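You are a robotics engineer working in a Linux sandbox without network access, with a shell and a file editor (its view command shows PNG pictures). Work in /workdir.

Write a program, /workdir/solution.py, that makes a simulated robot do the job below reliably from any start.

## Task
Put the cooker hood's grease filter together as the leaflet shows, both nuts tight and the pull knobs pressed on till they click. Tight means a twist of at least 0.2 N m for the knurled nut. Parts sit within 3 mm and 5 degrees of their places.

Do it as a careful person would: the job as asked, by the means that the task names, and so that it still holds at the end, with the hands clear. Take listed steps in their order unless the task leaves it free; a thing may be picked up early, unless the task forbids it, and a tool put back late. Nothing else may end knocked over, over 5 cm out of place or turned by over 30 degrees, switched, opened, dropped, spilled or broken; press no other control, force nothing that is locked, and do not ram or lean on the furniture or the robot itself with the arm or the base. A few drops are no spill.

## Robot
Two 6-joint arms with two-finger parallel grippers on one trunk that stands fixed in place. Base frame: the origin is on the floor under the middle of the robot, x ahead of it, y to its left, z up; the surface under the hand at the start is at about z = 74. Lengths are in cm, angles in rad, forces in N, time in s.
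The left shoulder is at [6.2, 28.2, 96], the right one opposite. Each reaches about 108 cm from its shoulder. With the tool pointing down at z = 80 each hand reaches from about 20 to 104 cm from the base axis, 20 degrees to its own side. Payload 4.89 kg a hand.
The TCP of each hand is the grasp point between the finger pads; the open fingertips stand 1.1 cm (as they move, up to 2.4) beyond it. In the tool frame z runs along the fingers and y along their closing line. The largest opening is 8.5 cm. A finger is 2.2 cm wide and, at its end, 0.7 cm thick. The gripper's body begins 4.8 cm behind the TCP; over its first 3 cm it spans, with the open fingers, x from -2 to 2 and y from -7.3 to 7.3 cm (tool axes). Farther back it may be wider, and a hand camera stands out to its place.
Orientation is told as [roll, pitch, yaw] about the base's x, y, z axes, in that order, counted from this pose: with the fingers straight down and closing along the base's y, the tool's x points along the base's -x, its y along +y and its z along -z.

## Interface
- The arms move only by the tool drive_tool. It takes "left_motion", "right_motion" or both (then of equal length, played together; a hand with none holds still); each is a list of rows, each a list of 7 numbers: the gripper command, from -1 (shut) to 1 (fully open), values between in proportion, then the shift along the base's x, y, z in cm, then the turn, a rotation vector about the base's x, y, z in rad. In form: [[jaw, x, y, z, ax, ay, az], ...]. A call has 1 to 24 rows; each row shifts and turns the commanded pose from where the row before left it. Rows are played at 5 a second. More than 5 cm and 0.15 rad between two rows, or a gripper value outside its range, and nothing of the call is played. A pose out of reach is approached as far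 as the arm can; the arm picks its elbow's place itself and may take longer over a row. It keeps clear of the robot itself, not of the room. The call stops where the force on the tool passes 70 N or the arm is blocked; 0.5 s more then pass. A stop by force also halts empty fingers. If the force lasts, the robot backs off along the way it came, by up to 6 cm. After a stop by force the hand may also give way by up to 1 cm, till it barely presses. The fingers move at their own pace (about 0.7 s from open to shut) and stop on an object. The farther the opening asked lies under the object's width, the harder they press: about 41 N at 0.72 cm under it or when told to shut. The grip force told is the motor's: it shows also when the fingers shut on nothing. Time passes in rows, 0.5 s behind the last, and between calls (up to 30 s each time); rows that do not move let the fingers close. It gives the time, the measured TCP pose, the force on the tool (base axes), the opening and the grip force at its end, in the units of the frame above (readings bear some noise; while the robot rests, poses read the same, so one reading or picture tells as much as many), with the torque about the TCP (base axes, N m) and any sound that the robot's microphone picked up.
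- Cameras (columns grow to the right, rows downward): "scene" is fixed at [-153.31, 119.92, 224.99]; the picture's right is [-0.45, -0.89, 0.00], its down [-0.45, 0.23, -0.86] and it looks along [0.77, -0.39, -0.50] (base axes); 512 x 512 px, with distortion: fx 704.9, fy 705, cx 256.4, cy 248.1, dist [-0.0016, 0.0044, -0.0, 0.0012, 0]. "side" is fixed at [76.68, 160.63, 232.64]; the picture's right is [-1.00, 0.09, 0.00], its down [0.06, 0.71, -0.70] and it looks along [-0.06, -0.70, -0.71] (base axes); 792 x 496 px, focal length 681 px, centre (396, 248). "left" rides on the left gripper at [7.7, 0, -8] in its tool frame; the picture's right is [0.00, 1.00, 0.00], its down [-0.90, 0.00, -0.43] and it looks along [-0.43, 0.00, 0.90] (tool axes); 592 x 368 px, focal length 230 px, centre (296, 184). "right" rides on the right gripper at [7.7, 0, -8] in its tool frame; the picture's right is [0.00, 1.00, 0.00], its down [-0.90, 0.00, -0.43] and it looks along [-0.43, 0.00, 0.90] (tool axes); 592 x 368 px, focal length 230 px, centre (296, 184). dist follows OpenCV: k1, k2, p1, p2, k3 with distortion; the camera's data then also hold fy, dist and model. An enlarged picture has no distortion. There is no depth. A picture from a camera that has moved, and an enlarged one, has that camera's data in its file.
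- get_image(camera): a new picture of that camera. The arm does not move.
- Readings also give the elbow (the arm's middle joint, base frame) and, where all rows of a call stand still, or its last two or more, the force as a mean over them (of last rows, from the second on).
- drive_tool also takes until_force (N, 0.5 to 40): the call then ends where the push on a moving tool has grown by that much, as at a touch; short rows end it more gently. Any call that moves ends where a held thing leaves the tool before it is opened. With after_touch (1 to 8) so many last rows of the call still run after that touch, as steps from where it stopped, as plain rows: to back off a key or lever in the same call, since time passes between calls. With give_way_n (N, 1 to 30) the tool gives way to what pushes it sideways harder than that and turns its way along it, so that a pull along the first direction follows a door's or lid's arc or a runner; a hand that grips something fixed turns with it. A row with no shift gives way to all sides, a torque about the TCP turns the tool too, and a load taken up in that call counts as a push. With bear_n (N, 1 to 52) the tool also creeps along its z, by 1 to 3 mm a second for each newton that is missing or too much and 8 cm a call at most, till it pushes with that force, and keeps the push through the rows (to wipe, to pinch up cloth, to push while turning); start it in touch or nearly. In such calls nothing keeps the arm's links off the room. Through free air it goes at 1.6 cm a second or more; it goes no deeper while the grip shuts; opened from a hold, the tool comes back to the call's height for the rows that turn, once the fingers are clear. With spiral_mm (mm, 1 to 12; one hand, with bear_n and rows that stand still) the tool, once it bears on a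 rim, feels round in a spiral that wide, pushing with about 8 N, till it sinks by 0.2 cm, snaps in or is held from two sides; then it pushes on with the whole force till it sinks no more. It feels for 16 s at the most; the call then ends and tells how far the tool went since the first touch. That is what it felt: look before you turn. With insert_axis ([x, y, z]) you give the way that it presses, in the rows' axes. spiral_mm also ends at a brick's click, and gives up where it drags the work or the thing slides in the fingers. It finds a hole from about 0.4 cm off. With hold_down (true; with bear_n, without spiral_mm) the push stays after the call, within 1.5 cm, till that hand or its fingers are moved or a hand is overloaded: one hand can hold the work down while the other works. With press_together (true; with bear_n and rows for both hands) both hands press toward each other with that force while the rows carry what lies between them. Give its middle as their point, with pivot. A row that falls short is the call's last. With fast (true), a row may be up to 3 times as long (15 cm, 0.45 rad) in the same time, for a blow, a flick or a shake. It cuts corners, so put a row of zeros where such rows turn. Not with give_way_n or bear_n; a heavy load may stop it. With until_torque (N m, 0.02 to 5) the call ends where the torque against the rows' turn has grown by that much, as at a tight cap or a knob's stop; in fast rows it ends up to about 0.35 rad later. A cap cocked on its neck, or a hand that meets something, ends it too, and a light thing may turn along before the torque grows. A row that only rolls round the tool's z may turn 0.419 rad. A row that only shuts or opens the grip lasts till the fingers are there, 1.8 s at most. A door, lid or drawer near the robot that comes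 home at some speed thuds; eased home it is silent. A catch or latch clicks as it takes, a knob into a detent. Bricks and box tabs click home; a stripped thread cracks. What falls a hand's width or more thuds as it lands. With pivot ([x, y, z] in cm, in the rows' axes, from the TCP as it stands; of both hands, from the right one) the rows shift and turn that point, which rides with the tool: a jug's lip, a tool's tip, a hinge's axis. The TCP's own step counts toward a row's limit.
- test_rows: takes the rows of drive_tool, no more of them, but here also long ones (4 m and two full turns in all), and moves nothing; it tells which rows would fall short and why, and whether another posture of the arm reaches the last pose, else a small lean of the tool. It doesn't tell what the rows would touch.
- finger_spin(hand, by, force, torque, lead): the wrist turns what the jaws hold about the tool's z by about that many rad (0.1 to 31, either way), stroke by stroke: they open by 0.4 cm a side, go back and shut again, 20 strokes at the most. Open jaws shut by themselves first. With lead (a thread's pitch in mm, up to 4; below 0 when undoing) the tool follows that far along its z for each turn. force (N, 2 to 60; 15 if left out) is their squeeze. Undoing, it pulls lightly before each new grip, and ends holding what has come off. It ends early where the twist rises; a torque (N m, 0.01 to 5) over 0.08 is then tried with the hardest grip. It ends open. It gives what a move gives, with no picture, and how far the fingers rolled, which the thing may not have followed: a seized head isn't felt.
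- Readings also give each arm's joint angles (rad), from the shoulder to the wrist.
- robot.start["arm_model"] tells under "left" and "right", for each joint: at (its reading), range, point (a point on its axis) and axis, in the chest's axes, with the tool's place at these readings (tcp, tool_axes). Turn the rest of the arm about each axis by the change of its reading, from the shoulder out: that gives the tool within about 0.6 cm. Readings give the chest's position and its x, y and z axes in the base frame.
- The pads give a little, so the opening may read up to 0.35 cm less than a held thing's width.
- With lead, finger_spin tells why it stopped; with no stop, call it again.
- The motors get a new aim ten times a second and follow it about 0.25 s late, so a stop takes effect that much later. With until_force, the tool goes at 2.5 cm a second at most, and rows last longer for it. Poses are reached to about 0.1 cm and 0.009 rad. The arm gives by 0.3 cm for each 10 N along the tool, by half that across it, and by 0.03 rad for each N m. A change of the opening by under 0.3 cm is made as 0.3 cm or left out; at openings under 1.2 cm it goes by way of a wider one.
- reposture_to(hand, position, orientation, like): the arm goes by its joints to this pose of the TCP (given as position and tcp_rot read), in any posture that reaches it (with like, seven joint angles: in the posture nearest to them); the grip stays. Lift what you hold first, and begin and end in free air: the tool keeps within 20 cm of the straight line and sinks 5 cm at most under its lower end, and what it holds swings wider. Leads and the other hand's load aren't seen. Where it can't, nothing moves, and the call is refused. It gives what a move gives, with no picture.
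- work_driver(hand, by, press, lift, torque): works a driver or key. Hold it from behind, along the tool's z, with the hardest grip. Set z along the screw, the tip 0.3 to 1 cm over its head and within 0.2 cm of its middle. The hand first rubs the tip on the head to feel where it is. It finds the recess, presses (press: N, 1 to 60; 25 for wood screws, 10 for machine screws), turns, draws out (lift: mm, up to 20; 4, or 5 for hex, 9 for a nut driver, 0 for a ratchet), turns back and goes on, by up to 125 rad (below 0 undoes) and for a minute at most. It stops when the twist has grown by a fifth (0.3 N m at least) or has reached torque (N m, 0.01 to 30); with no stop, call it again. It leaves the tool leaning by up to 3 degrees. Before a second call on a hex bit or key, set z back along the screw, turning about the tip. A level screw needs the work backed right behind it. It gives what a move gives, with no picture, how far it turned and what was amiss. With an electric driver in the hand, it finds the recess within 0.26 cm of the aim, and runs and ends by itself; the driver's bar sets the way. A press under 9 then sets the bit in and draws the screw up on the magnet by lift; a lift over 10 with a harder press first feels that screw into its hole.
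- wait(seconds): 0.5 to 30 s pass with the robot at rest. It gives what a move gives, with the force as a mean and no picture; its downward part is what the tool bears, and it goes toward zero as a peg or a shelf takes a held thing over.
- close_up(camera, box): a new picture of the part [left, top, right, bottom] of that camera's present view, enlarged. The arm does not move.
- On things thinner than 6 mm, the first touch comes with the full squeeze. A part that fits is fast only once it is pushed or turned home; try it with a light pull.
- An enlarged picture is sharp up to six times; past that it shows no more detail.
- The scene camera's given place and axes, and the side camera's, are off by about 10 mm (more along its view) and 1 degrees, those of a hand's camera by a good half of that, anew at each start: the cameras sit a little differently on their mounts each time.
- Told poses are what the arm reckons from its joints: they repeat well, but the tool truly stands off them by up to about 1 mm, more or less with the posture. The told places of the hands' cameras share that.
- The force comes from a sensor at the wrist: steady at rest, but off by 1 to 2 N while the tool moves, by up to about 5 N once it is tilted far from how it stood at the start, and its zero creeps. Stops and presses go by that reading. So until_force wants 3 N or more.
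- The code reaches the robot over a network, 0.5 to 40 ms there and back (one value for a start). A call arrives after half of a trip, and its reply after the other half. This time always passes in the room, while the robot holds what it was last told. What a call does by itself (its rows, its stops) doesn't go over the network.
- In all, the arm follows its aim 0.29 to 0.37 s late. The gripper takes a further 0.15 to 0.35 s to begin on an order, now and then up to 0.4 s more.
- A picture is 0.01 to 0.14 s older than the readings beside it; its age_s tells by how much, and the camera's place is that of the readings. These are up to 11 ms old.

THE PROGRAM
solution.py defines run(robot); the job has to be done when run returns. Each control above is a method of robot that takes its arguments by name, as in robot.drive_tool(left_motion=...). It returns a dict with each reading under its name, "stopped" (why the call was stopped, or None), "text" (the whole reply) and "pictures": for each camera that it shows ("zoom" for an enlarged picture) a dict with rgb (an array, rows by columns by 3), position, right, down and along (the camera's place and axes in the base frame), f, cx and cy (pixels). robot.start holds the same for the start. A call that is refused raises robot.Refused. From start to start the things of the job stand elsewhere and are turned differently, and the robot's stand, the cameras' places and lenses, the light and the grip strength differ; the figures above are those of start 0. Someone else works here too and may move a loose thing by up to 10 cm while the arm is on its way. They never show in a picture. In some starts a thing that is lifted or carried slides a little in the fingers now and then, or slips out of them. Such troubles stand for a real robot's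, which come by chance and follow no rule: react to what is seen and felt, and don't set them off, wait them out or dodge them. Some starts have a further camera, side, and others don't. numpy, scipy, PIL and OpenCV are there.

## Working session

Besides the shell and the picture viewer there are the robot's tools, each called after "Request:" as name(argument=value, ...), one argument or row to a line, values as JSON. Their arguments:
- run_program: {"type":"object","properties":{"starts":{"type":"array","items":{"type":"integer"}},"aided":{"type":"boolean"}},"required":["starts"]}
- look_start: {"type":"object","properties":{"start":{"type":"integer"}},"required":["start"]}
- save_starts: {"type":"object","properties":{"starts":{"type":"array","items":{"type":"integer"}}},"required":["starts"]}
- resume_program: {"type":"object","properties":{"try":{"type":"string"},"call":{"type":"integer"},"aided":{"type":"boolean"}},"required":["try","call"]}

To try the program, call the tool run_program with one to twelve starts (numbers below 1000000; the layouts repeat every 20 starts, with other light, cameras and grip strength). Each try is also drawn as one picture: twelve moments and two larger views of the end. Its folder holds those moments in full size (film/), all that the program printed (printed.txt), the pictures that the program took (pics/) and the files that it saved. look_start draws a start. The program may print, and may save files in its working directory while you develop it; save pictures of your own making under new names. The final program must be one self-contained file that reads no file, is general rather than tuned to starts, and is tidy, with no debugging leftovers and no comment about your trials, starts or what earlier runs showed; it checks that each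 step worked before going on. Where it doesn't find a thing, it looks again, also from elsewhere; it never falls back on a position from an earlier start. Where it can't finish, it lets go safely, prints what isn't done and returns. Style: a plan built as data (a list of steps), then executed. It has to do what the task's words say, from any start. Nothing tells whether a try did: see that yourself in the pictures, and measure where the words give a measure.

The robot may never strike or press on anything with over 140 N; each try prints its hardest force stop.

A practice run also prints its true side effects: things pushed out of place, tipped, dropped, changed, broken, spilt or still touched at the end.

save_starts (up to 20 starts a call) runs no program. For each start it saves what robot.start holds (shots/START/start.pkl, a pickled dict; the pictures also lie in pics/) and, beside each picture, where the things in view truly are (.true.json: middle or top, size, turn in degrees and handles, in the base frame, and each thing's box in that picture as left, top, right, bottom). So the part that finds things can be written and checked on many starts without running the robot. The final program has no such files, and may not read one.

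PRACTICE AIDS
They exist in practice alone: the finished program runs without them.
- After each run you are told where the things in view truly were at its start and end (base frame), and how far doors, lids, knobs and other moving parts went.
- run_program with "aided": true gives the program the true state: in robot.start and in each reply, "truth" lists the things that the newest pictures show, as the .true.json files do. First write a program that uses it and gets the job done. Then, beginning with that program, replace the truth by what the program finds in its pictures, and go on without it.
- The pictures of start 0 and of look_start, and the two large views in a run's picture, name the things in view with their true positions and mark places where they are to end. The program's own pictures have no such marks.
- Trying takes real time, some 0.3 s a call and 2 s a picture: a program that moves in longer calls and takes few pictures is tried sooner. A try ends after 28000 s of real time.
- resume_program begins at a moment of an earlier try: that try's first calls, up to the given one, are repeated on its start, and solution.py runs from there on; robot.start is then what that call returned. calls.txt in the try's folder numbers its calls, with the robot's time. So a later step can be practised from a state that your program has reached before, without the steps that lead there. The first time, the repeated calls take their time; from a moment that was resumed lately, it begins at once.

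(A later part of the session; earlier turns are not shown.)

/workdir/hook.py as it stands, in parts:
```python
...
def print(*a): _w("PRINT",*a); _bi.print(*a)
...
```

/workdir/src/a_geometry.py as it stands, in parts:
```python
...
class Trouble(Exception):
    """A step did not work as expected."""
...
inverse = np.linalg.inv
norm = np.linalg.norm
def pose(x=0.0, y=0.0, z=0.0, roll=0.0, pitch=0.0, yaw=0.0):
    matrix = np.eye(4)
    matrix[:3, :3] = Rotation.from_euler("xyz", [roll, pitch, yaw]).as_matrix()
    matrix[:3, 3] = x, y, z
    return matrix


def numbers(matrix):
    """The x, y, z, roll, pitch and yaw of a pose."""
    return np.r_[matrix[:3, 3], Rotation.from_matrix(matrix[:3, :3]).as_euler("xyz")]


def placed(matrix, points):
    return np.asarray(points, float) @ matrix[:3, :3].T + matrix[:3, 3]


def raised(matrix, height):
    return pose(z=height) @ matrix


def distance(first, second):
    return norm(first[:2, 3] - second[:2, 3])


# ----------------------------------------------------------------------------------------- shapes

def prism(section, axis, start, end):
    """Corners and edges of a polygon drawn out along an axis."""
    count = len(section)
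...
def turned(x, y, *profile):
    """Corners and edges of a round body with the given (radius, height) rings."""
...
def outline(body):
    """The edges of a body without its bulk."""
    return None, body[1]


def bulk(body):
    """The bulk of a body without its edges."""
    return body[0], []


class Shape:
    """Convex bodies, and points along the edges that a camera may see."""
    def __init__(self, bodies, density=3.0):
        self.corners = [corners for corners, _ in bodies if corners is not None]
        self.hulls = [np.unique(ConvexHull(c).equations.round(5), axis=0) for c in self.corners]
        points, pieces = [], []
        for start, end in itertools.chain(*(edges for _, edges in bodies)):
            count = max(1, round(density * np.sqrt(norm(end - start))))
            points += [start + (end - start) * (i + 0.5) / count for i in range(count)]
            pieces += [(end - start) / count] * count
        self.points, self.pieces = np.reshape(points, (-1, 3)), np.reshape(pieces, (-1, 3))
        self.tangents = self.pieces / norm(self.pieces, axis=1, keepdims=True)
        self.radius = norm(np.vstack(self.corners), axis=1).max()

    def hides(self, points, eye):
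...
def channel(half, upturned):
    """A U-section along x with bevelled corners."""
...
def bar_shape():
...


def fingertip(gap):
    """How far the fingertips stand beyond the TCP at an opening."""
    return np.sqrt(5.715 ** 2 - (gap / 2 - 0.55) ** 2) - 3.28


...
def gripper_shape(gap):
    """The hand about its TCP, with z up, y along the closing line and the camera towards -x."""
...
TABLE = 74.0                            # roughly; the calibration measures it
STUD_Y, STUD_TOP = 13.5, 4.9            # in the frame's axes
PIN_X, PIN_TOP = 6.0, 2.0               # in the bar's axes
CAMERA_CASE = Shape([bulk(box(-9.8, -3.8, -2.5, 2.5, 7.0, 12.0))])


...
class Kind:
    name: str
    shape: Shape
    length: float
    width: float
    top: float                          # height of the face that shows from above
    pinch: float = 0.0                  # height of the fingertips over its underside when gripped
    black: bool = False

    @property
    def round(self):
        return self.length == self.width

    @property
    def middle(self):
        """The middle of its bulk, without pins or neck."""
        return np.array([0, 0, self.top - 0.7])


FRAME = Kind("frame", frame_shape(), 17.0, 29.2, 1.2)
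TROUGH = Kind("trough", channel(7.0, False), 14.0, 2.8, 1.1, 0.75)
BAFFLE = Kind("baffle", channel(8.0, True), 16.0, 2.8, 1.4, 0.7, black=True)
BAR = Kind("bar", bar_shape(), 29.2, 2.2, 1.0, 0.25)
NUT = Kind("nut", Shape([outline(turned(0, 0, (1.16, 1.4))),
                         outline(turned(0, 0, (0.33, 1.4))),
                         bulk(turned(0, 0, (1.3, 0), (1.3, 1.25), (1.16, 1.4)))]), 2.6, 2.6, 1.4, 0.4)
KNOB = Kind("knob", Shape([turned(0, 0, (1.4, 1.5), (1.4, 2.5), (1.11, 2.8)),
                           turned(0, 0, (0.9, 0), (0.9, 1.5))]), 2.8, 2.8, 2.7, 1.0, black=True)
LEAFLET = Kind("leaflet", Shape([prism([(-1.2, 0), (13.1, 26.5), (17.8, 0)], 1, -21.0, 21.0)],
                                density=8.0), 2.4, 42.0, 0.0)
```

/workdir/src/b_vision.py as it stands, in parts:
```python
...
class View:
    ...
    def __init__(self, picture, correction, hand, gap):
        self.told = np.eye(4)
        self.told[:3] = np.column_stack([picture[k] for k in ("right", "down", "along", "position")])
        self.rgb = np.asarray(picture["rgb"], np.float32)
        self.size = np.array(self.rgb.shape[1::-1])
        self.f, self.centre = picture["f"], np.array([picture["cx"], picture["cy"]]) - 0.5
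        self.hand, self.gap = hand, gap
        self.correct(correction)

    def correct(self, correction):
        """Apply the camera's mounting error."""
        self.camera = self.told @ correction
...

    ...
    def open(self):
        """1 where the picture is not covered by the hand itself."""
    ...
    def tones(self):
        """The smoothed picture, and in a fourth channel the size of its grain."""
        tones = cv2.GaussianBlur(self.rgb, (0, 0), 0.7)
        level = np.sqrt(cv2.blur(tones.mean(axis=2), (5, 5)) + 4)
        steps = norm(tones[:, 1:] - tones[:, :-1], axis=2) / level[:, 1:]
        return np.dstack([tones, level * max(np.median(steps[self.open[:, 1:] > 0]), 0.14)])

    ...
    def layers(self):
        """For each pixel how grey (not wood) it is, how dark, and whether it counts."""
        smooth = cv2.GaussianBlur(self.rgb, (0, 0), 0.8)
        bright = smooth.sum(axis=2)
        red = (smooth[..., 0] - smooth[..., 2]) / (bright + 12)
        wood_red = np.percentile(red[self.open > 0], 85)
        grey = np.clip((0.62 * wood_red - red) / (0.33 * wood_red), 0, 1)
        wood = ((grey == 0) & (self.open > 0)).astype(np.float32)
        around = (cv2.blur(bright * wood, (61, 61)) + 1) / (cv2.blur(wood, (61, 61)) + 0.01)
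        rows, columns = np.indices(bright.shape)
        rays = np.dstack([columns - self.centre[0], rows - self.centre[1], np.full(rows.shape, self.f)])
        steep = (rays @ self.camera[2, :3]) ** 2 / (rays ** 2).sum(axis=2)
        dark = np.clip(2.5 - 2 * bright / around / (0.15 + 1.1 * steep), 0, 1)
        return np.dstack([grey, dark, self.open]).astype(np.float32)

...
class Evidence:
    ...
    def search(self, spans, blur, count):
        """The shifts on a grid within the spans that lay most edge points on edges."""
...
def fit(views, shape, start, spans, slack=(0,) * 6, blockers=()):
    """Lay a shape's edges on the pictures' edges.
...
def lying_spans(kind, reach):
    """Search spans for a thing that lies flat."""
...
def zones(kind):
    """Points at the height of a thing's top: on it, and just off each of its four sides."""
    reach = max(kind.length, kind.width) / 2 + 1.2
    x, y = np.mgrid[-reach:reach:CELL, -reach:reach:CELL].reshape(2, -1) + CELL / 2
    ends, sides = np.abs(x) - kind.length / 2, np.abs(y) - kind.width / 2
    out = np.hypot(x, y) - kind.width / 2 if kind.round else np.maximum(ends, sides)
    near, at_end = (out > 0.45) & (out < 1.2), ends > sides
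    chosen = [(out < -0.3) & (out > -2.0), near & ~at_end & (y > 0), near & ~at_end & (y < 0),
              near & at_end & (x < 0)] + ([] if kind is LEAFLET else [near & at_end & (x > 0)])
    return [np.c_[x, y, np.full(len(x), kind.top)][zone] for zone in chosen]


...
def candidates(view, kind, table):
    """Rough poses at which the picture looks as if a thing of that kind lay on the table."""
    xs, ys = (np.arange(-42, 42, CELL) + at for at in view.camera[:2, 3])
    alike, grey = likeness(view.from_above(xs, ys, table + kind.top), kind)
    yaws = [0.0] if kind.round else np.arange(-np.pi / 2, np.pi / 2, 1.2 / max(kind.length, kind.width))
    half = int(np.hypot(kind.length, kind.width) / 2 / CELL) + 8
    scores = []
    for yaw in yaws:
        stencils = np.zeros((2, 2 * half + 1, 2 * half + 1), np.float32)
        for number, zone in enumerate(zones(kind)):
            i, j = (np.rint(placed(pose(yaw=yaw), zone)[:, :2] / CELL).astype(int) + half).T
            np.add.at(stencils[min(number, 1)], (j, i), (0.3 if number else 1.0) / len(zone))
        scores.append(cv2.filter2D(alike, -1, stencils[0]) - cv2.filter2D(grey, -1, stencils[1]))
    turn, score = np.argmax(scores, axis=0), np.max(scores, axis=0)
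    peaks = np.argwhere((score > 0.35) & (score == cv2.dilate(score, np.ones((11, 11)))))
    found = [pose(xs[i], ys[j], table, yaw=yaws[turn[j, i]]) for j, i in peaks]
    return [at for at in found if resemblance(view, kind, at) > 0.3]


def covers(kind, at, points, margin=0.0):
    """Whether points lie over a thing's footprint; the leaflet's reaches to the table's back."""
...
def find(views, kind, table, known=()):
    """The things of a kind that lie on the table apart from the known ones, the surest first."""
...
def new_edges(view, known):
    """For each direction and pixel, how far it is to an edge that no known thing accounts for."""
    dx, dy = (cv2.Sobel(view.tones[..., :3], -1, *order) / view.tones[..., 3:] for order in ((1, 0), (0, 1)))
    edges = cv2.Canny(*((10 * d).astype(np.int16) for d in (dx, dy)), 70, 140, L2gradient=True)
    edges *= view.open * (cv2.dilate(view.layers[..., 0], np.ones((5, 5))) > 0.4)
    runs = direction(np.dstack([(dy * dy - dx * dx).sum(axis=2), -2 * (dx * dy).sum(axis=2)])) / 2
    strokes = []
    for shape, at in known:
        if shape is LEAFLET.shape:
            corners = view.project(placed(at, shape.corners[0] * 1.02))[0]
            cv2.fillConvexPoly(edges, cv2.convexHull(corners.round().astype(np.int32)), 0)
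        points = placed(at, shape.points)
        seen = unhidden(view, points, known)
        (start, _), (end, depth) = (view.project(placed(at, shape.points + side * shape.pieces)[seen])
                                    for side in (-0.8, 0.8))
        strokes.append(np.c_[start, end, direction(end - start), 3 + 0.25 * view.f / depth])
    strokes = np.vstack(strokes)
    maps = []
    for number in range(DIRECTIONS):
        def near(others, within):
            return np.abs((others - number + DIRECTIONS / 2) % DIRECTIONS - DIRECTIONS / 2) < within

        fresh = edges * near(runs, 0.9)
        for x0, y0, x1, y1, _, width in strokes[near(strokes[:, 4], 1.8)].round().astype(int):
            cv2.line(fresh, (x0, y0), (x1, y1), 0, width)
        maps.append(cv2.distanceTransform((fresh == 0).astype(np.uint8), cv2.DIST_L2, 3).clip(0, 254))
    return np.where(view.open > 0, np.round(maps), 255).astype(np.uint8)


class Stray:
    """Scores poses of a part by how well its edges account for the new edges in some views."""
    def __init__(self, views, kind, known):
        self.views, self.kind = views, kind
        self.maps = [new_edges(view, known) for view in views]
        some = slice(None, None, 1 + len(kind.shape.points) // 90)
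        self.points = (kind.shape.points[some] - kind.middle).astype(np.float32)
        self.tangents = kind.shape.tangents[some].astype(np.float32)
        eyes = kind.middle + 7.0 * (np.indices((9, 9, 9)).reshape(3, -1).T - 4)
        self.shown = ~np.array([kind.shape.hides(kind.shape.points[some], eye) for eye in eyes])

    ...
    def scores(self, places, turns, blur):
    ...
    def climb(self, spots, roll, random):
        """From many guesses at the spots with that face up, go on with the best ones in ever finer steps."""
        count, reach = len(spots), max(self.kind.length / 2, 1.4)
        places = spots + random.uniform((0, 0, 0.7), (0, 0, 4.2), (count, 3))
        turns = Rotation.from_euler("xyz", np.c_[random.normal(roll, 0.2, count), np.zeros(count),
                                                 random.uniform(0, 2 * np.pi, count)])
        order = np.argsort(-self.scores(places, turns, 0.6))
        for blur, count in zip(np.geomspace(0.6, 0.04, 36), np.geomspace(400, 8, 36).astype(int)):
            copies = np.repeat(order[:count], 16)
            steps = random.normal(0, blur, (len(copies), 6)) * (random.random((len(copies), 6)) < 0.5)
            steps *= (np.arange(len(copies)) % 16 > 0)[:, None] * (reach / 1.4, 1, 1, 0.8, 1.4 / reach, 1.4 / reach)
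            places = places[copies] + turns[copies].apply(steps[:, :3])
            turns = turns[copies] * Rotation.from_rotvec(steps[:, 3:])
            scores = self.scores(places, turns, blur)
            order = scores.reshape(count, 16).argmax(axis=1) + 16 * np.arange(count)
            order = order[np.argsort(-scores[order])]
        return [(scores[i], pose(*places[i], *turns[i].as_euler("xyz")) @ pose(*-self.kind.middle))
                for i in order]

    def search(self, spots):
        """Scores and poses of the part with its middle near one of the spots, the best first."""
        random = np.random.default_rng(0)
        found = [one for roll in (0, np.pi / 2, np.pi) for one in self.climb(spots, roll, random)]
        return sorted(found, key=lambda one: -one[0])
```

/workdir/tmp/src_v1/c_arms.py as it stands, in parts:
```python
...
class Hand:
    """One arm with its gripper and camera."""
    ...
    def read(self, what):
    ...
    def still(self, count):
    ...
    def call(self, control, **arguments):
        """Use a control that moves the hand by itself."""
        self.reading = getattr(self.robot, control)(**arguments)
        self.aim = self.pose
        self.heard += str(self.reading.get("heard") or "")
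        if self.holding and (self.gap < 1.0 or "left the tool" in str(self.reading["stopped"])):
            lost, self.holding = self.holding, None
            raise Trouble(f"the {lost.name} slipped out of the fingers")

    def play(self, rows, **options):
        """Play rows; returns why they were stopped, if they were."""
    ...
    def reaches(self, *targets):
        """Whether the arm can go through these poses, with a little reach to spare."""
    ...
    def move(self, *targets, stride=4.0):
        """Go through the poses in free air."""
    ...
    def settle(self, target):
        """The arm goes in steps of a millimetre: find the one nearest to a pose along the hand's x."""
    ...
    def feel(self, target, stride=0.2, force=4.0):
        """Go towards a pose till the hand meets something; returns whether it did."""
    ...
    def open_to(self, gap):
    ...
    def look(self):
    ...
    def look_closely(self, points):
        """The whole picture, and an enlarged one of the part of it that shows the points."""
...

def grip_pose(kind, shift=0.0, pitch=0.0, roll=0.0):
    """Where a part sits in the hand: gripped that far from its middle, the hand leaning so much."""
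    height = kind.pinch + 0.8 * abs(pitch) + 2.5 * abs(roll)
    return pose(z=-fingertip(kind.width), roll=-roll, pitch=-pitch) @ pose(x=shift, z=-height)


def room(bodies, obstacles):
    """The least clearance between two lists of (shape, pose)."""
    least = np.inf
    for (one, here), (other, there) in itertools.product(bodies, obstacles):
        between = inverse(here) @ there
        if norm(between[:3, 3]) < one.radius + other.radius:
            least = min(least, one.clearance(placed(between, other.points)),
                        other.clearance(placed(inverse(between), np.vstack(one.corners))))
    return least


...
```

```bash
cd /workdir && python3 - <<'E'
p='src/a_geometry.py'; s=open(p).read()
s=s.replace('''def distance(first, second):
    return norm(first[:2, 3] - second[:2, 3])
''','''def distance(first, second):
    return norm(first[:2, 3] - second[:2, 3])


def tilt(matrix):
    """The angle between a pose's z and the vertical."""
    return np.arccos(np.clip(matrix[..., 2, 2], -1, 1))
''')
s=s.replace('''        self.radius = norm(np.vstack(self.corners), axis=1).max()
''','''        self.extent = np.vstack(self.corners)
        self.radius = norm(self.extent, axis=1).max()
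''')
s=s.replace('''        return np.array([0, 0, self.top - 0.7])
''','''        return np.array([0, 0, self.top - self.thickness / 2])
''')
s=s.replace('''    top: float                          # height of the face that shows from above
''','''    top: float                          # height of its body's upper face
    thickness: float = 1.4              # of its body, without pins or neck
''')
s=s.replace('''TROUGH = Kind("trough", channel(7.0, False), 14.0, 2.8, 1.1, 0.75)
BAFFLE = Kind("baffle", channel(8.0, True), 16.0, 2.8, 1.4, 0.7, black=True)
BAR = Kind("bar", bar_shape(), 29.2, 2.2, 1.0, 0.25)
NUT = Kind("nut", Shape([outline(turned(0, 0, (1.16, 1.4))),
                         outline(turned(0, 0, (0.33, 1.4))),
                         bulk(turned(0, 0, (1.3, 0), (1.3, 1.25), (1.16, 1.4)))]), 2.6, 2.6, 1.4, 0.4)
KNOB = Kind("knob", Shape([turned(0, 0, (1.4, 1.5), (1.4, 2.5), (1.11, 2.8)),
                           turned(0, 0, (0.9, 0), (0.9, 1.5))]), 2.8, 2.8, 2.7, 1.0, black=True)
''','''TROUGH = Kind("trough", channel(7.0, False), 14.0, 2.8, 1.4, pinch=0.75)
BAFFLE = Kind("baffle", channel(8.0, True), 16.0, 2.8, 1.4, pinch=0.7, black=True)
BAR = Kind("bar", bar_shape(), 29.2, 2.2, 1.0, 1.0, pinch=0.25)
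NUT = Kind("nut", nut_shape(), 2.6, 2.6, 1.4, pinch=0.4)
KNOB = Kind("knob", knob_shape(), 2.8, 2.8, 2.7, pinch=1.0, black=True)
''')
s=s.replace('''def fingertip(gap):''','''def nut_shape():
    rings = [outline(turned(0, 0, (radius, 1.4))) for radius in (1.16, 0.33)]
    return Shape(rings + [bulk(turned(0, 0, (1.3, 0), (1.3, 1.25), (1.16, 1.4)))])


def knob_shape():
    return Shape([turned(0, 0, (1.4, 1.5), (1.4, 2.5), (1.11, KNOB_TOP)), turned(0, 0, (0.9, 0), (0.9, 1.5))])


def fingertip(gap):''')
s=s.replace('''PIN_X, PIN_TOP = 6.0, 2.0               # in the bar's axes
''','''PIN_X, PIN_TOP = 6.0, 2.0               # in the bar's axes
KNOB_TOP = 2.8
''')
open(p,'w').write(s)

p='src/b_vision.py'; s=open(p).read()
s=s.replace("for d in (dx, dy)), 70, 140,","for d in (dx, dy)), 130, 260,")
s=s.replace('''        self.rgb = np.asarray(picture["rgb"], np.float32)
''','''        self.rgb = np.asarray(picture["rgb"])
''').replace("cv2.GaussianBlur(self.rgb, (0, 0), 0.7)","cv2.GaussianBlur(self.rgb.astype(np.float32), (0, 0), 0.7)").replace("cv2.GaussianBlur(self.rgb, (0, 0), 0.8)","cv2.GaussianBlur(self.rgb.astype(np.float32), (0, 0), 0.8)")
s=s.replace("return [np.c_[x, y, np.full(len(x), kind.top)][zone] for zone in chosen]","return [np.c_[x, y, np.full(len(x), kind.face)][zone] for zone in chosen]").replace("table + kind.top), kind)","table + kind.face), kind)")
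open(p,'w').write(s)
p='src/a_geometry.py'; s=open(p).read()
s=s.replace('''    @property
    def middle(self):''','''    @property
    def face(self):
        """The height at which it seems to lie when seen from above; a trough is hollow."""
        return self.top - 0.3 * (self is TROUGH)

    @property
    def middle(self):''')
open(p,'w').write(s)

p='src/c_arms.py'; s=open(p).read()
s=s.replace('''if self.holding and (self.gap < 1.0 or''','''if self.holding and (self.gap < 0.5 or''')
s=s[:s.index("def grip_pose(")]+'''# ------------------------------------------------------------------------------------------ grips

LEANS = np.array([pose(roll=roll, pitch=pitch) for roll in np.arange(-0.9, 0.91, 0.1)
                  for pitch in np.arange(-1.3, 1.31, 0.1)])


def hand_bodies(at, gap):
    return [(gripper_shape(round(gap, 1)), at), (CAMERA_CASE, at)]


def room(bodies, obstacles):
    """The least clearance between two lists of (shape, pose)."""
    least = np.inf
    for (one, here), (other, there) in itertools.product(bodies, obstacles):
        between = inverse(here) @ there
        if norm(between[:3, 3]) < one.radius + other.radius:
            least = min(least, one.clearance(placed(between, other.points)),
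                        other.clearance(placed(inverse(between), one.extent)))
    return least


def lowest(shape, at):
    """The height of a shape's lowest point, for one pose or many."""
    return (at[..., 2, :3] @ shape.extent.T).min(axis=-1) + at[..., 2, 3]


def hand_lowest(at, gap):
    """How low a hand reaches; the wrist's joints count as lower by the height of the parts they pass."""
    wrist = at[..., 2, 3] + 24 * np.cos(tilt(at)) - 10 * np.sin(tilt(at)) - 11.5
    return np.min([wrist] + [lowest(*body) for body in hand_bodies(at, gap)], axis=0)


def plain_grip(kind, shift):
    """Where an upright part sits in an upright hand that holds it that far from its middle."""
    return pose(x=shift, z=-fingertip(kind.width) - kind.pinch)


def stance(kind, grip, width):
    """The most upright pose in which a hand with this grip can stand the part on the floor z = 0."""
    level = pose(yaw=numbers(grip)[5]) @ inverse(grip)
    leans = np.concatenate([LEANS, [pose(0, 0, 0, *numbers(level)[3:5])]])
    parts = leans @ grip
    clear = hand_lowest(leans, width + 1.0) > lowest(kind.shape, parts) + 0.05
    part = parts[np.argmin(np.where(clear, tilt(parts) + 0.3 * tilt(leans) * (tilt(parts) > 0.01), 9))]
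    return pose(*-placed(part, kind.middle)[:2], -lowest(kind.shape, part)) @ part


def leaning_grips(kind, part):
    """(grip, width) for a part that lies anyhow; first those with which it can be set most upright."""
    if kind.round:
        level = np.arctan2(part[2, 0], -part[2, 1])
        lines = [((np.cos(turn), np.sin(turn), 0), kind.width) for turn in level + np.arange(12) * np.pi / 6]
    else:
        lines = [(line, width) for side in (-1, 1)
                 for line, width in (((0, side, 0), kind.width), ((0, 0, side), kind.thickness))]
    shifts = [0.0] if kind.round else np.linspace(-1, 1, 5) * min(kind.length / 2 - 1.5, 7.0)
    grips = []
    for line, width in lines:
        across = part[:3, :3] @ line
        roll, yaw = np.arcsin(np.clip(across[2], -1, 1)), np.arctan2(-across[0], across[1])
        if abs(roll) > 0.8 or abs(yaw) > 2.5:
            continue
        for shift, height, pitch in itertools.product(shifts, (0.3, 0.7, 1.0, 1.3, 1.6), np.arange(-4, 5) / 5):
            pads = pose(*placed(part, kind.middle + (shift, 0, 0)), roll, 0, yaw) @ pose(z=height, pitch=pitch)
            grip = inverse(pads @ pose(z=fingertip(width) - 1.1)) @ part
            askew = max(tilt(stance(kind, grip, width)), 0.1)
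            grips.append((3 * askew + tilt(pads) + height / 2 + abs(shift) / 20 + abs(yaw) / 5, grip, width))
    return [(grip, width) for _, grip, width in sorted(grips, key=lambda grip: grip[0])]
'''
open(p,'w').write(s)
E
cat > src/d_job.py <<'E'


# ------------------------------------------------------------------------------------------- plan

@dataclass(frozen=True, eq=False)
class Step:
    name: str
    kind: Kind
    seat: np.ndarray                    # the part's final pose in the frame's axes
    gate: float                         # height over the table at which it first meets its guides
    finish: str = "release"             # the Job method that makes it fast
    shift: float = 0.0                  # grip that far from its middle, to keep clear of the studs


def make_plan():
    """The leaflet's steps in their order."""
    plan = [Step(f"trough at {y:+d}", TROUGH, pose(y=y, z=0.4), 2.3, shift=3.2 * (abs(y) == 10))
            for y in (10, 6, 2, -2, -6, -10)]
    plan += [Step(f"baffle at {y:+d}", BAFFLE, pose(y=y, z=1.1), 2.3) for y in (-8, -4, 0, 4, 8)]
    plan += [Step("clamp bar", BAR, pose(z=2.5, yaw=np.pi / 2), STUD_TOP)]
    plan += [Step(f"nut at {y:+.1f}", NUT, pose(y=y, z=3.5), STUD_TOP, "screw_tight")
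             for y in (-STUD_Y, STUD_Y)]
    plan += [Step(f"knob at {y:+.0f}", KNOB, pose(y=y, z=3.5), 2.5 + PIN_TOP, "press_home")
             for y in (-PIN_X, PIN_X)]
    return plan


# -------------------------------------------------------------------------------------------- job

LOOKOUT = 32.0                          # height over the table for surveys; clears the leaflet
LOOKOUTS = [[(48, 30), (66, 30), (82, 30)], [(42, 8), (62, 8), (78, 12), (72, 55), (46, 55)]]
VIEWPOINTS = [(-1.2, 0.45), (-1.2, 0.85), (0.0, 0.85), (0.0, 0.45), (0.0, 0.15), (1.0, 0.5)]    # yaw, lean
CARRY = 6.5                             # height of a carried part over the table; clears the studs
TIGHT = 0.35                            # N m
ATTEMPTS = 8


class Job:
    def __init__(self, robot, plan):
        self.robot, self.plan = robot, plan
        self.hands = [Hand(robot, "left"), Hand(robot, "right")]
        self.frame = self.leaflet = None
        self.loose = []                 # (kind, pose) of the parts that are still to go in
        self.ground = None              # the part of the table on which things were first found
        self.done = []

    # ---- what is where

    def assembled(self):
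        return [(FRAME.shape, self.frame)] + [(s.kind.shape, self.frame @ s.seat) for s in self.done]

    def obstacles(self, but=None):
        return ([(LEAFLET.shape, self.leaflet)] + self.assembled()
                + [(kind.shape, at) for kind, at in self.loose if at is not but])

    def missing(self):
        wanted = [step.kind for step in self.plan if step not in self.done]
        for kind, _ in self.loose:
            wanted.remove(kind)
        return wanted

    def nearest_hands(self, *poses):
        return sorted(self.hands, key=lambda hand: max(norm(at[:2, 3] - hand.shoulder) for at in poses))

    def lies_ready(self, kind, at):
        """Whether a part lies the right way up on the bare table."""
        return (tilt(at) < 0.1 and abs(at[2, 3] - self.frame[2, 3]) < 0.4
                and not covers(FRAME, self.frame, placed(at, kind.shape.points)).any())

    def sits_in(self, step, at):
        """Whether a part lies on the step's seat or, if it is a round one, is threaded over it."""
        x, y, z, roll, pitch, yaw = numbers(inverse(self.frame @ step.seat) @ at)
        if step.kind.round:
            return np.hypot(x, y) < 0.3 and np.hypot(roll, pitch) < 0.25 and z < step.gate - 3.7
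        ends = step.kind.length / 2 * np.abs([pitch, np.sin(yaw)])
        return max(abs(x), abs(y) + ends[1], abs(z) + ends[0], 2.5 * abs(roll)) < 0.3

    # ---- looking

    def lookouts(self):
        """Pictures of the table from above; each further batch adds some from other places."""
        views = []
        for stations in LOOKOUTS:
            for hand in self.hands:
                self.use(hand)
                for x, y in stations:
                    station = pose(x, hand.side * y, TABLE + LOOKOUT)
                    if hand.reaches(station):
                        self.rise(hand, LOOKOUT)
                        hand.move(station)
                        views.append((hand, hand.look()))
            yield views

    def survey(self):
        """Find the frame, the leaflet and the parts that lie on the table; returns the views."""
        self.loose = []
        for taken in self.lookouts():
            views = [view for _, view in taken]
            frames = find(views, FRAME, self.hands[0].table)
            if not frames:
                continue
            self.frame = frames[0]
            for hand in self.hands:
                if not hand.calibrated:
                    self.calibrate(hand)
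            for hand, view in taken:
                view.correct(hand.correction)
            table = np.mean([hand.table for hand in self.hands])
            known = [(FRAME, self.frame)]
            if self.leaflet is None:
                self.leaflet = next(iter(find(views, LEAFLET, table, known)), None)
            if self.leaflet is None:
                continue
            known.append((LEAFLET, self.leaflet))
            self.loose = []
            for kind in dict.fromkeys(sorted(self.missing(), key=lambda kind: -kind.length)):
                found = find(views, kind, table, known + self.loose)
                self.loose += [(kind, at) for at in found[:self.missing().count(kind)]]
            if not self.missing():
                break
        if self.frame is None or self.leaflet is None:
            raise Trouble("the frame or the leaflet is not in sight")
        return views

    def look_around(self, hand, centre, size):
        """Enlarged pictures of a place from several sides."""
        self.use(hand)
        self.rise(hand, 20)
        mount = inverse(hand.pose) @ hand.look().told
        slant = np.arcsin(mount[0, 2])
        rim = centre + [(x * size * 0.7, y * size, 0) for x in (-1, 1) for y in (-1, 1)]
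        views = []
        for yaw, lean in VIEWPOINTS:
            target = pose(*centre, pitch=slant - lean, yaw=hand.side * yaw)
            target = target @ pose(*(-mount[:3, 3] - 27 * mount[:3, 2])) @ pose(x=1.0)
            if self.leaflet is None:
                if hand.reaches(target):
                    hand.move(target)
                    views.append(hand.look_closely(rim)[1])
            elif room(hand_bodies(target, 8.5), self.obstacles()[:1]) > 2.5 and hand.reaches(target):
                self.travel(hand, target)
                views.append(hand.look_closely(rim)[1])
        return views

    def calibrate(self, hand):
        """Learn from views of the frame how the hand's camera truly sits."""
        views = self.look_around(hand, self.frame[:3, 3], 16.0)
        correction, frame, worst = calibrate(views, self.frame)
        if len(views) < 3 or worst > 0.3:
            raise Trouble(f"the {hand.name} camera's views of the frame do not agree")
        hand.correction, hand.table, hand.calibrated = correction, frame[2, 3], True
        self.frame = frame

    def locate_frame(self, hand, views, blockers):
        """Refresh the frame's pose from a hand's pictures; returns whether they show it there."""
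        x, y, _, _, _, yaw = numbers(self.frame)
        frame, support = fit(views, FRAME.shape, pose(x, y, hand.table, yaw=yaw),
                             lying_spans(FRAME, 0.5), (0, 0, 0.05, 0, 0, 0),
                             blockers + self.assembled()[1:])
        if support > 0.25:
            self.frame = frame
        return support > 0.25

    def examine(self, kind, centre):
        """Look closely for a part that lies anyhow near a place; returns whether it is there."""
        hand = self.nearest_hands(pose(*centre))[0]
        hand.open_to(8.5)
        views = self.look_around(hand, centre, min(kind.length / 2 + 5, 16))
        if len(views) < 2:
            return False
        if distance(pose(*centre), self.frame) < 15:
            self.locate_frame(hand, views, [])
        at = Stray(views, kind, self.obstacles()).pinpoint(np.r_[centre[:2], hand.table])
        if at is not None:
            self.loose.append((kind, at))
        return at is not None

    def take_stock(self):
        """See where everything is. A part that is not where it lay before may lie anyhow."""
        self.let_go()
        before, views = self.loose, self.survey()
        if self.ground is None:
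            self.ground = Delaunay(np.vstack([placed(at, kind.shape.points)[:, :2]
                                              for kind, at in self.loose + [(FRAME, self.frame)]]))
        else:
            self.loose = [(kind, at) for kind, at in self.loose if any(
                other is kind and distance(at, old) < 0.5 and tilt(old) < 0.1 for other, old in before)]
        for kind in sorted(self.missing(), key=lambda kind: -kind.length):
            low, high = self.ground.min_bound - 10, self.ground.max_bound + 10
            places = Stray(views, kind, self.obstacles()).places(low, high, self.frame[2, 3])
            any(self.examine(kind, centre) for centre in places[:3])

    # ---- getting about

    def rise(self, hand, height):
        lift = hand.table + height - hand.pose[2, 3]
        if lift > 0.3:
            hand.move(raised(hand.pose, lift), stride=2.5)

    def park(self, hand):
        rest = pose(44, hand.side * 48, TABLE + LOOKOUT)
        if distance(hand.pose, rest) > 1:
            self.rise(hand, 14)
            here = numbers(hand.pose)
            back = (hand.shoulder - here[:2]) * 0.12
            hand.move(pose(*(here[:2] + back), TABLE + LOOKOUT, *here[3:]), rest)

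    def use(self, hand):
        for other in self.hands:
            if other is not hand:
                self.park(other)

    def travel(self, hand, target):
        """Go to a pose over the parts, round the leaflet if it is in the way."""
        def bodies(at):
            load = [(hand.holding.shape, at @ hand.grip)] if hand.holding else []
            return hand_bodies(at, hand.gap) + load

        def between(*path):
            stops = [numbers(at) for at in path]
            return [pose(*(a + share * (b - a))) for a, b in zip(stops, stops[1:])
                    for share in np.linspace(0, 1, 12)]

        leaflet, *things = self.obstacles()
        floor = max(placed(at, shape.extent)[:, 2].max() for shape, at in things) + CARRY - STUD_TOP
        height = floor + max(at[2, 3] - lowest(*body) for at in between(hand.pose, target) for body in bodies(at))
        start, end = (raised(at, max(height - at[2, 3], 0)) for at in (hand.pose, target))
        for detour in (0, 5, 10, 16, 24):
            away = pose(*(-detour * self.leaflet[:3, 0]))
            path = [start, away @ start, away @ end, end]
            rooms = [room(bodies(at), [leaflet]) for at in between(*path)]
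            if min(rooms) > min(2.0, rooms[0] - 0.3, rooms[-1] - 0.3):
                hand.move(*path, target, stride=3.5)
                return
        raise Trouble("the leaflet is in the way")

    # ---- taking a part

    def opening(self, hand, part, grasp, width):
        """How far the fingers may open at a grasp; None where they have no room."""
        for opening in (width + 1.6, width + 0.9, width + 0.45):
            if hand_lowest(grasp, opening) > hand.table + 0.1:
                clearance = room(hand_bodies(grasp, opening), self.obstacles(but=part))
                if clearance > min(0.3, (opening - width) / 4):
                    return opening
        return None

    def close_on(self, hand, kind, part, grip, width):
        hand.open_to(0)
        if not width - 0.45 < hand.gap < width + 0.2:
            raise Trouble(f"the fingers did not close on the {kind.name}")
        hand.holding, hand.grip, hand.heard = kind, grip, ""
        self.loose = [(other, at) for other, at in self.loose if at is not part]

    def pick(self, hand, kind, part, grasp, grip, opening):
        """Take an upright part from above, looking at it again on the way down."""
        around = [(x, y, kind.top) for x in (-1, 1) for y in (-1, 1)] * np.array(
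            [min(kind.length, 16) / 2 + 1, kind.width / 2 + 1, 1])

        def sight(views, reach):
            seen, support = fit(views, kind.shape, at, lying_spans(kind, reach))
            if support < 0.25:
                raise Trouble(f"the {kind.name} is not where it was")
            return seen

        at = grasp @ grip
        hand.open_to(opening)
        self.travel(hand, raised(grasp, 6.0))
        at = sight([hand.look()], 1.0)
        hand.move(raised(at @ inverse(grip), 4.0))
        if hand.feel(at @ inverse(grip), stride=0.4):
            raise Trouble(f"the fingers met something on the way to the {kind.name}")
        at = sight(hand.look_closely(placed(at, around)), 0.4)
        hand.move(at @ inverse(grip))
        self.close_on(hand, kind, part, grip, kind.width)
        x, _, z, *_ = numbers(inverse(hand.pose) @ at)
        hand.grip = pose(x, 0, z)

    def fetch(self, step, parts):
        """Take one of the parts with a hand that can also put it in; returns that hand, if any can."""
        kind, grip = step.kind, plain_grip(step.kind, step.shift)
        turns = np.arange(0, 2 * np.pi, np.pi / (6 if kind.round else 1))
        for part in parts:
            for hand in self.nearest_hands(part, self.frame @ step.seat):
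                x, y, z, _, _, yaw = numbers(part)
                z = hand.table if self.lies_ready(kind, part) else z
                grasps = [pose(x, y, z, yaw=yaw + turn) @ inverse(grip) for turn in turns]
                for grasp in sorted(grasps, key=lambda at: abs(numbers(at)[5])):
                    opening = abs(numbers(grasp)[5]) < 2.5 and self.opening(hand, part, grasp, kind.width)
                    if opening:
                        self.use(hand)
                        goal = self.goal(step, grip, grasp)
                        if hand.reaches(raised(grasp, 7), grasp, raised(goal, 5), goal):
                            self.pick(hand, kind, part, grasp, grip, opening)
                            return hand
        return None

    def rearrange(self, kind, part):
        """Take a part as it lies and put it on the bare table, as nearly upright as can be."""
        grips = leaning_grips(kind, part)
        for hand in self.nearest_hands(part):
            self.use(hand)
            options = ((grip, width, self.opening(hand, part, part @ inverse(grip), width))
                       for grip, width in grips)
            for grip, width, opening in itertools.islice((one for one in options if one[2]), 150):
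                grasp = part @ inverse(grip)
                if hand.reaches(raised(grasp, 7), grasp):
                    hand.open_to(opening)
                    self.travel(hand, grasp @ pose(z=4.0))
                    if hand.feel(grasp, stride=0.3):
                        raise Trouble(f"the fingers met something on the way to the {kind.name}")
                    self.close_on(hand, kind, part, grip, width)
                    hand.move(raised(hand.pose, 3.0), stride=0.6)
                    centre = self.set_down(hand)
                    if not self.examine(kind, centre):
                        raise Trouble(f"the {kind.name} is not where it was put")
                    return
        raise Trouble(f"the {kind.name} cannot be gripped as it lies")

    def spots(self, hand, standing):
        """Poses for the held part on the bare table, first those that both hands reach best."""
        kind, low, high = hand.holding, self.ground.min_bound, self.ground.max_bound
        margin = 1.2 if tilt(standing) < 0.15 else 3.0
        places = sorted(itertools.product(*map(np.arange, low, high, (2.0, 2.0))),
                        key=lambda xy: max(norm(xy - other.shoulder) for other in self.hands))
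        for xy, yaw in itertools.product(places, (0.0, 0.8, -0.8, -hand.side * np.pi / 2, hand.side * np.pi / 2)):
            at = pose(*xy, hand.table, yaw=yaw) @ standing
            fallen = pose(*xy, hand.table, yaw=np.arctan2(at[1, 0], at[0, 0]))
            rim = placed(fallen, [(x * (kind.length / 2 + margin), y * (kind.width / 2 + margin), 0)
                                  for x in (-1, 1) for y in (-1, 1)])
            if (self.ground.find_simplex(rim[:, :2]).min() >= 0
                    and not covers(FRAME, self.frame, fallen[:3, 3])
                    and room([(kind.shape, fallen)], self.obstacles()) > margin
                    and room(hand_bodies(fallen @ inverse(plain_grip(kind, 0)), kind.width + 1.6)
                             + hand_bodies(at @ inverse(hand.grip), hand.gap + 1.0), self.obstacles()) > 1.2):
                yield at

    def set_down(self, hand):
        """Put the held part on the bare table; returns about where its middle is then."""
        kind, tried = hand.holding, []
        for at in itertools.islice(self.spots(hand, stance(kind, hand.grip, hand.gap)), 150):
            target = at @ inverse(hand.grip)
            if all(distance(at, other) > 8 for other in tried) and hand.reaches(raised(target, 7), target):
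                self.travel(hand, raised(target, 3.5))
                hand.feel(raised(target, -0.5))
                if hand.pose[2, 3] < target[2, 3] + 0.8:
                    self.release(hand, 1.0)
                    return np.r_[placed(at, kind.middle)[:2], hand.table + 1.0]
                tried.append(at)
        raise Trouble(f"there is no room to lay the {kind.name} down")

    # ---- putting it in

    def goal(self, step, grip, near):
        """The hand's pose with the part on its seat."""
        poses = [self.frame @ step.seat @ pose(yaw=turn) @ inverse(grip) for turn in (0, np.pi)]
        return min(poses, key=lambda at: abs(numbers(at)[5] - 0.1 * numbers(near)[5]))

    def look_at_load(self, hand):
        """Pictures of the held part's near end and of what lies below it."""
        kind = hand.holding
        nearest = max(-kind.length / 2, -9.0 - hand.grip[0, 3])
        return hand.look_closely(placed(hand.pose @ hand.grip, [
            (x, y, z) for x in (nearest - 1, min(nearest + 6, kind.length / 2 + 1))
            for y in (-2.5, 2.5) for z in (-2.0, kind.top)]))

    def measure_grip(self, hand):
        """See how the part sits in the fingers now, and the frame below it."""
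        kind, views = hand.holding, self.look_at_load(hand)
        held, support = fit(views, kind.shape, hand.pose @ hand.grip,
                            (0.7, 0, 0.7, 0, 0 if kind.round else 0.12, 0),
                            (0, 0.1, 0, 0.01, 0.02, 0 if kind.round else 0.01))
        if support < 0.25:
            raise Trouble(f"the {kind.name} is not seen in the fingers")
        hand.grip = inverse(hand.pose) @ held
        if not self.locate_frame(hand, views, [(kind.shape, held)]):
            raise Trouble("the frame is not where it was")

    def insert(self, hand, step):
        """Line the held part up over its seat, both as seen by the same camera, and lower it."""
        kind = step.kind

        def over(height, x=0.0):
            return raised(self.goal(step, hand.grip, hand.pose) @ pose(x=x), height - step.seat[2, 3])

        def is_in():
            height = (hand.pose @ hand.grip)[2, 3] - self.frame[2, 3]
            return height < (step.gate - 0.6 if kind.round else step.seat[2, 3] + 0.3)

        for dither in (0.0, 0.0, 0.07, -0.07, 0.14, -0.14):
            self.travel(hand, over(CARRY, -4.0))
            self.measure_grip(hand)
            self.travel(hand, over(step.gate + 0.5))
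            self.locate_frame(hand, self.look_at_load(hand), [(kind.shape, hand.pose @ hand.grip)])
            hand.settle(over(step.gate + 0.5, dither))
            above = hand.aim
            below = raised(above, step.seat[2, 3] - step.gate - 1.0)
            touched = hand.feel(below, stride=0.15)
            if kind.round and not is_in():
                touched = hand.feel(below, stride=0.1, force=7.0)
            if kind.round and not is_in():
                hand.play(hand.still(5), bear_n=10.0, spiral_mm=3.0)
            if touched and is_in():
                return
            hand.move(raised(above, 0.8), stride=1.0)
        raise Trouble(f"the {kind.name} does not go in")

    def release(self, hand, slack=0.4):
        kind, hand.holding = hand.holding, None
        hand.open_to(min(hand.gap, kind.width) + slack)
        hand.move(hand.pose @ pose(z=4.5), stride=0.8)

    def screw_tight(self, hand):
        for _ in range(6):
            hand.call("finger_spin", hand=hand.name, by=31.0, lead=1.0, torque=TIGHT)
            if "torque asked" in hand.reading["text"]:
                break
        text = hand.reading["text"]
        self.release(hand, 1.0)
        if "torque asked" not in text:
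            raise Trouble("the nut does not come tight")

    def press_home(self, hand):
        """Let go of the knob and press on its top with the closed fingertips."""
        top = hand.pose @ hand.grip @ pose(z=KNOB_TOP + fingertip(0))
        self.release(hand)
        hand.open_to(0)
        for _ in range(3):
            hand.move(pose(*top[:2, 3], top[2, 3] + 0.6, yaw=numbers(hand.pose)[5]), stride=1.0)
            hand.play(hand.still(20), bear_n=52.0)
            hand.move(raised(hand.pose, 4.5), stride=0.8)
            if "snap" in hand.heard or "click" in hand.heard:
                return
        raise Trouble("the knob does not click")

    def check(self, hand, step):
        """See from the side that the part lies on its seat."""
        kind = step.kind
        hand.open_to(8.5)
        aside = 0.0 if kind.round or kind is BAR else 7.0 * hand.side
        hand.move(self.frame @ pose(-2.0, step.seat[1, 3] + aside, 13.0))
        views = hand.look_closely(placed(self.frame @ step.seat, kind.shape.extent))
        self.locate_frame(hand, views, [(kind.shape, self.frame @ step.seat)])
        seat = self.frame @ step.seat
        at, support = fit(views, kind.shape, seat, (0, 0, 0.8, 0, 0 if kind.round else 1 / kind.length, 0),
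                          blockers=self.assembled())
        off = norm(placed(at, kind.shape.points) - placed(seat, kind.shape.points), axis=1).max()
        if support < 0.3 or off > 0.4:
            raise Trouble(f"the {kind.name} does not lie on its seat")

    def perform(self, step):
        """Do one step of the plan, after putting right any part that lies askew."""
        for _ in range(6):
            parts = sorted((at for kind, at in self.loose if kind is step.kind),
                           key=lambda at: distance(at, self.frame))
            seated = [at for at in parts if self.sits_in(step, at)]
            askew = [(kind, at) for kind, at in self.loose
                     if not self.lies_ready(kind, at) and not any(at is one for one in seated)]
            if askew:
                self.rearrange(*askew[0])
                continue
            if not parts:
                raise Trouble(f"no {step.kind.name} is in sight")
            if seated and not step.kind.round:
                self.loose = [(kind, at) for kind, at in self.loose if at is not seated[0]]
                return
            hand = self.fetch(step, seated or parts)
            if hand is None and seated:
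                raise Trouble(f"the {step.kind.name} cannot be gripped again")
            if hand is None:
                self.rearrange(step.kind, parts[0])
                continue
            if not seated:
                self.insert(hand, step)
            getattr(self, step.finish)(hand)
            self.check(hand, step)
            return
        raise Trouble(f"no {step.kind.name} can be brought to its place")

    def let_go(self):
        """Free the hands without dropping anything."""
        for hand in self.hands:
            if hand.holding:
                try:
                    self.set_down(hand)
                except Trouble as trouble:
                    print(trouble)
            if hand.holding:
                hand.feel(raised(hand.pose, hand.table - lowest(hand.holding.shape, hand.pose @ hand.grip) - 0.5))
                self.release(hand)
            if hand.jaw < -0.9:
                hand.open_to(hand.gap + 1.0)
            self.rise(hand, 12)

    def withdraw(self):
        self.let_go()
        for hand in self.hands:
            self.park(hand)


def persist(robot, name, action, recover):
    """Try an action several times, recovering in between; returns whether it worked."""
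    for attempt in range(ATTEMPTS):
        try:
            if attempt:
                recover()
            action()
            return True
        except (Trouble, robot.Refused) as trouble:
            print(f"{name}: {trouble}")
    return False


def run(robot):
    job = Job(robot, make_plan())
    if persist(robot, "survey", job.take_stock, job.let_go):
        for step in job.plan:
            if not persist(robot, step.name, lambda: job.perform(step), job.take_stock):
                break
            job.done.append(step)
    persist(robot, "withdrawing", job.withdraw, job.let_go)
    left = [step.name for step in job.plan if step not in job.done]
    print("Not done: " + ", ".join(left) if left else "The filter is assembled.")
E
python3 - <<'E'
p='/workdir/src/b_vision.py'; s=open(p).read()
s=s[:s.index("    def search(self, spots):")]+'''    def search(self, low, high, table, count):
        """Poses of the part with its middle between two corners, the best first."""
        random = np.random.default_rng(0)
        spots = random.uniform((*low, table), (*high, table), (count, 3))
        found = [one for roll in (0, np.pi / 2, np.pi) for one in self.climb(spots, roll, random)]
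        return sorted(found, key=lambda one: -one[0])

    def places(self, low, high, table):
        """Distinct places at which the part seems to be, the likeliest first."""
        places = []
        for _, at in self.search(low, high, table, 60000):
            middle = placed(at, self.kind.middle)
            if all(norm(middle - other) > 4 for other in places):
                places.append(middle)
        return places

    def pinpoint(self, centre):
        """The part's pose near a point of the table, or None if the views do not show it there."""
        shape, reach = self.kind.shape, 3.0 + self.kind.length / 5
        results = []
        for _, rough in self.search(centre[:2] - reach, centre[:2] + reach, centre[2], 15000):
            at, support = fit(self.views, shape, rough, (0.15, 0.15, 0.15, 0, 0, 0), (0, 0, 0, 0.1, 0.1, 0.1), self.known)
            score = self.score(placed(at, [self.kind.middle]), Rotation.from_matrix([at[:3, :3]]), 0.04)[0]
            results.append((score / len(self.views), support, at))
        self.results = results
        score, support, at = max(results, key=lambda result: result[0])
        return at if support > 0.25 and score > 0.05 else None
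'''
s=s.replace("self.views, self.kind = views, kind","self.views, self.kind, self.known = views, kind, known")
s=s.replace('''        return [(scores[i], pose(*places[i], *turns[i].as_euler("xyz")) @ pose(*-self.kind.middle))
                for i in order]''','''        return [(scores[i], pose(*places[i], *turns[i].as_euler("xyz")) @ pose(*-self.kind.middle))
                for i in order[:4]]''')
open(p,'w').write(s)
p='/workdir/src/c_arms.py'; s=open(p).read()
s=s.replace("one.clearance(placed(between, other.points))","one.clearance(placed(between, other.points))")
open(p,'w').write(s)
E
```

```text
(no output)
```

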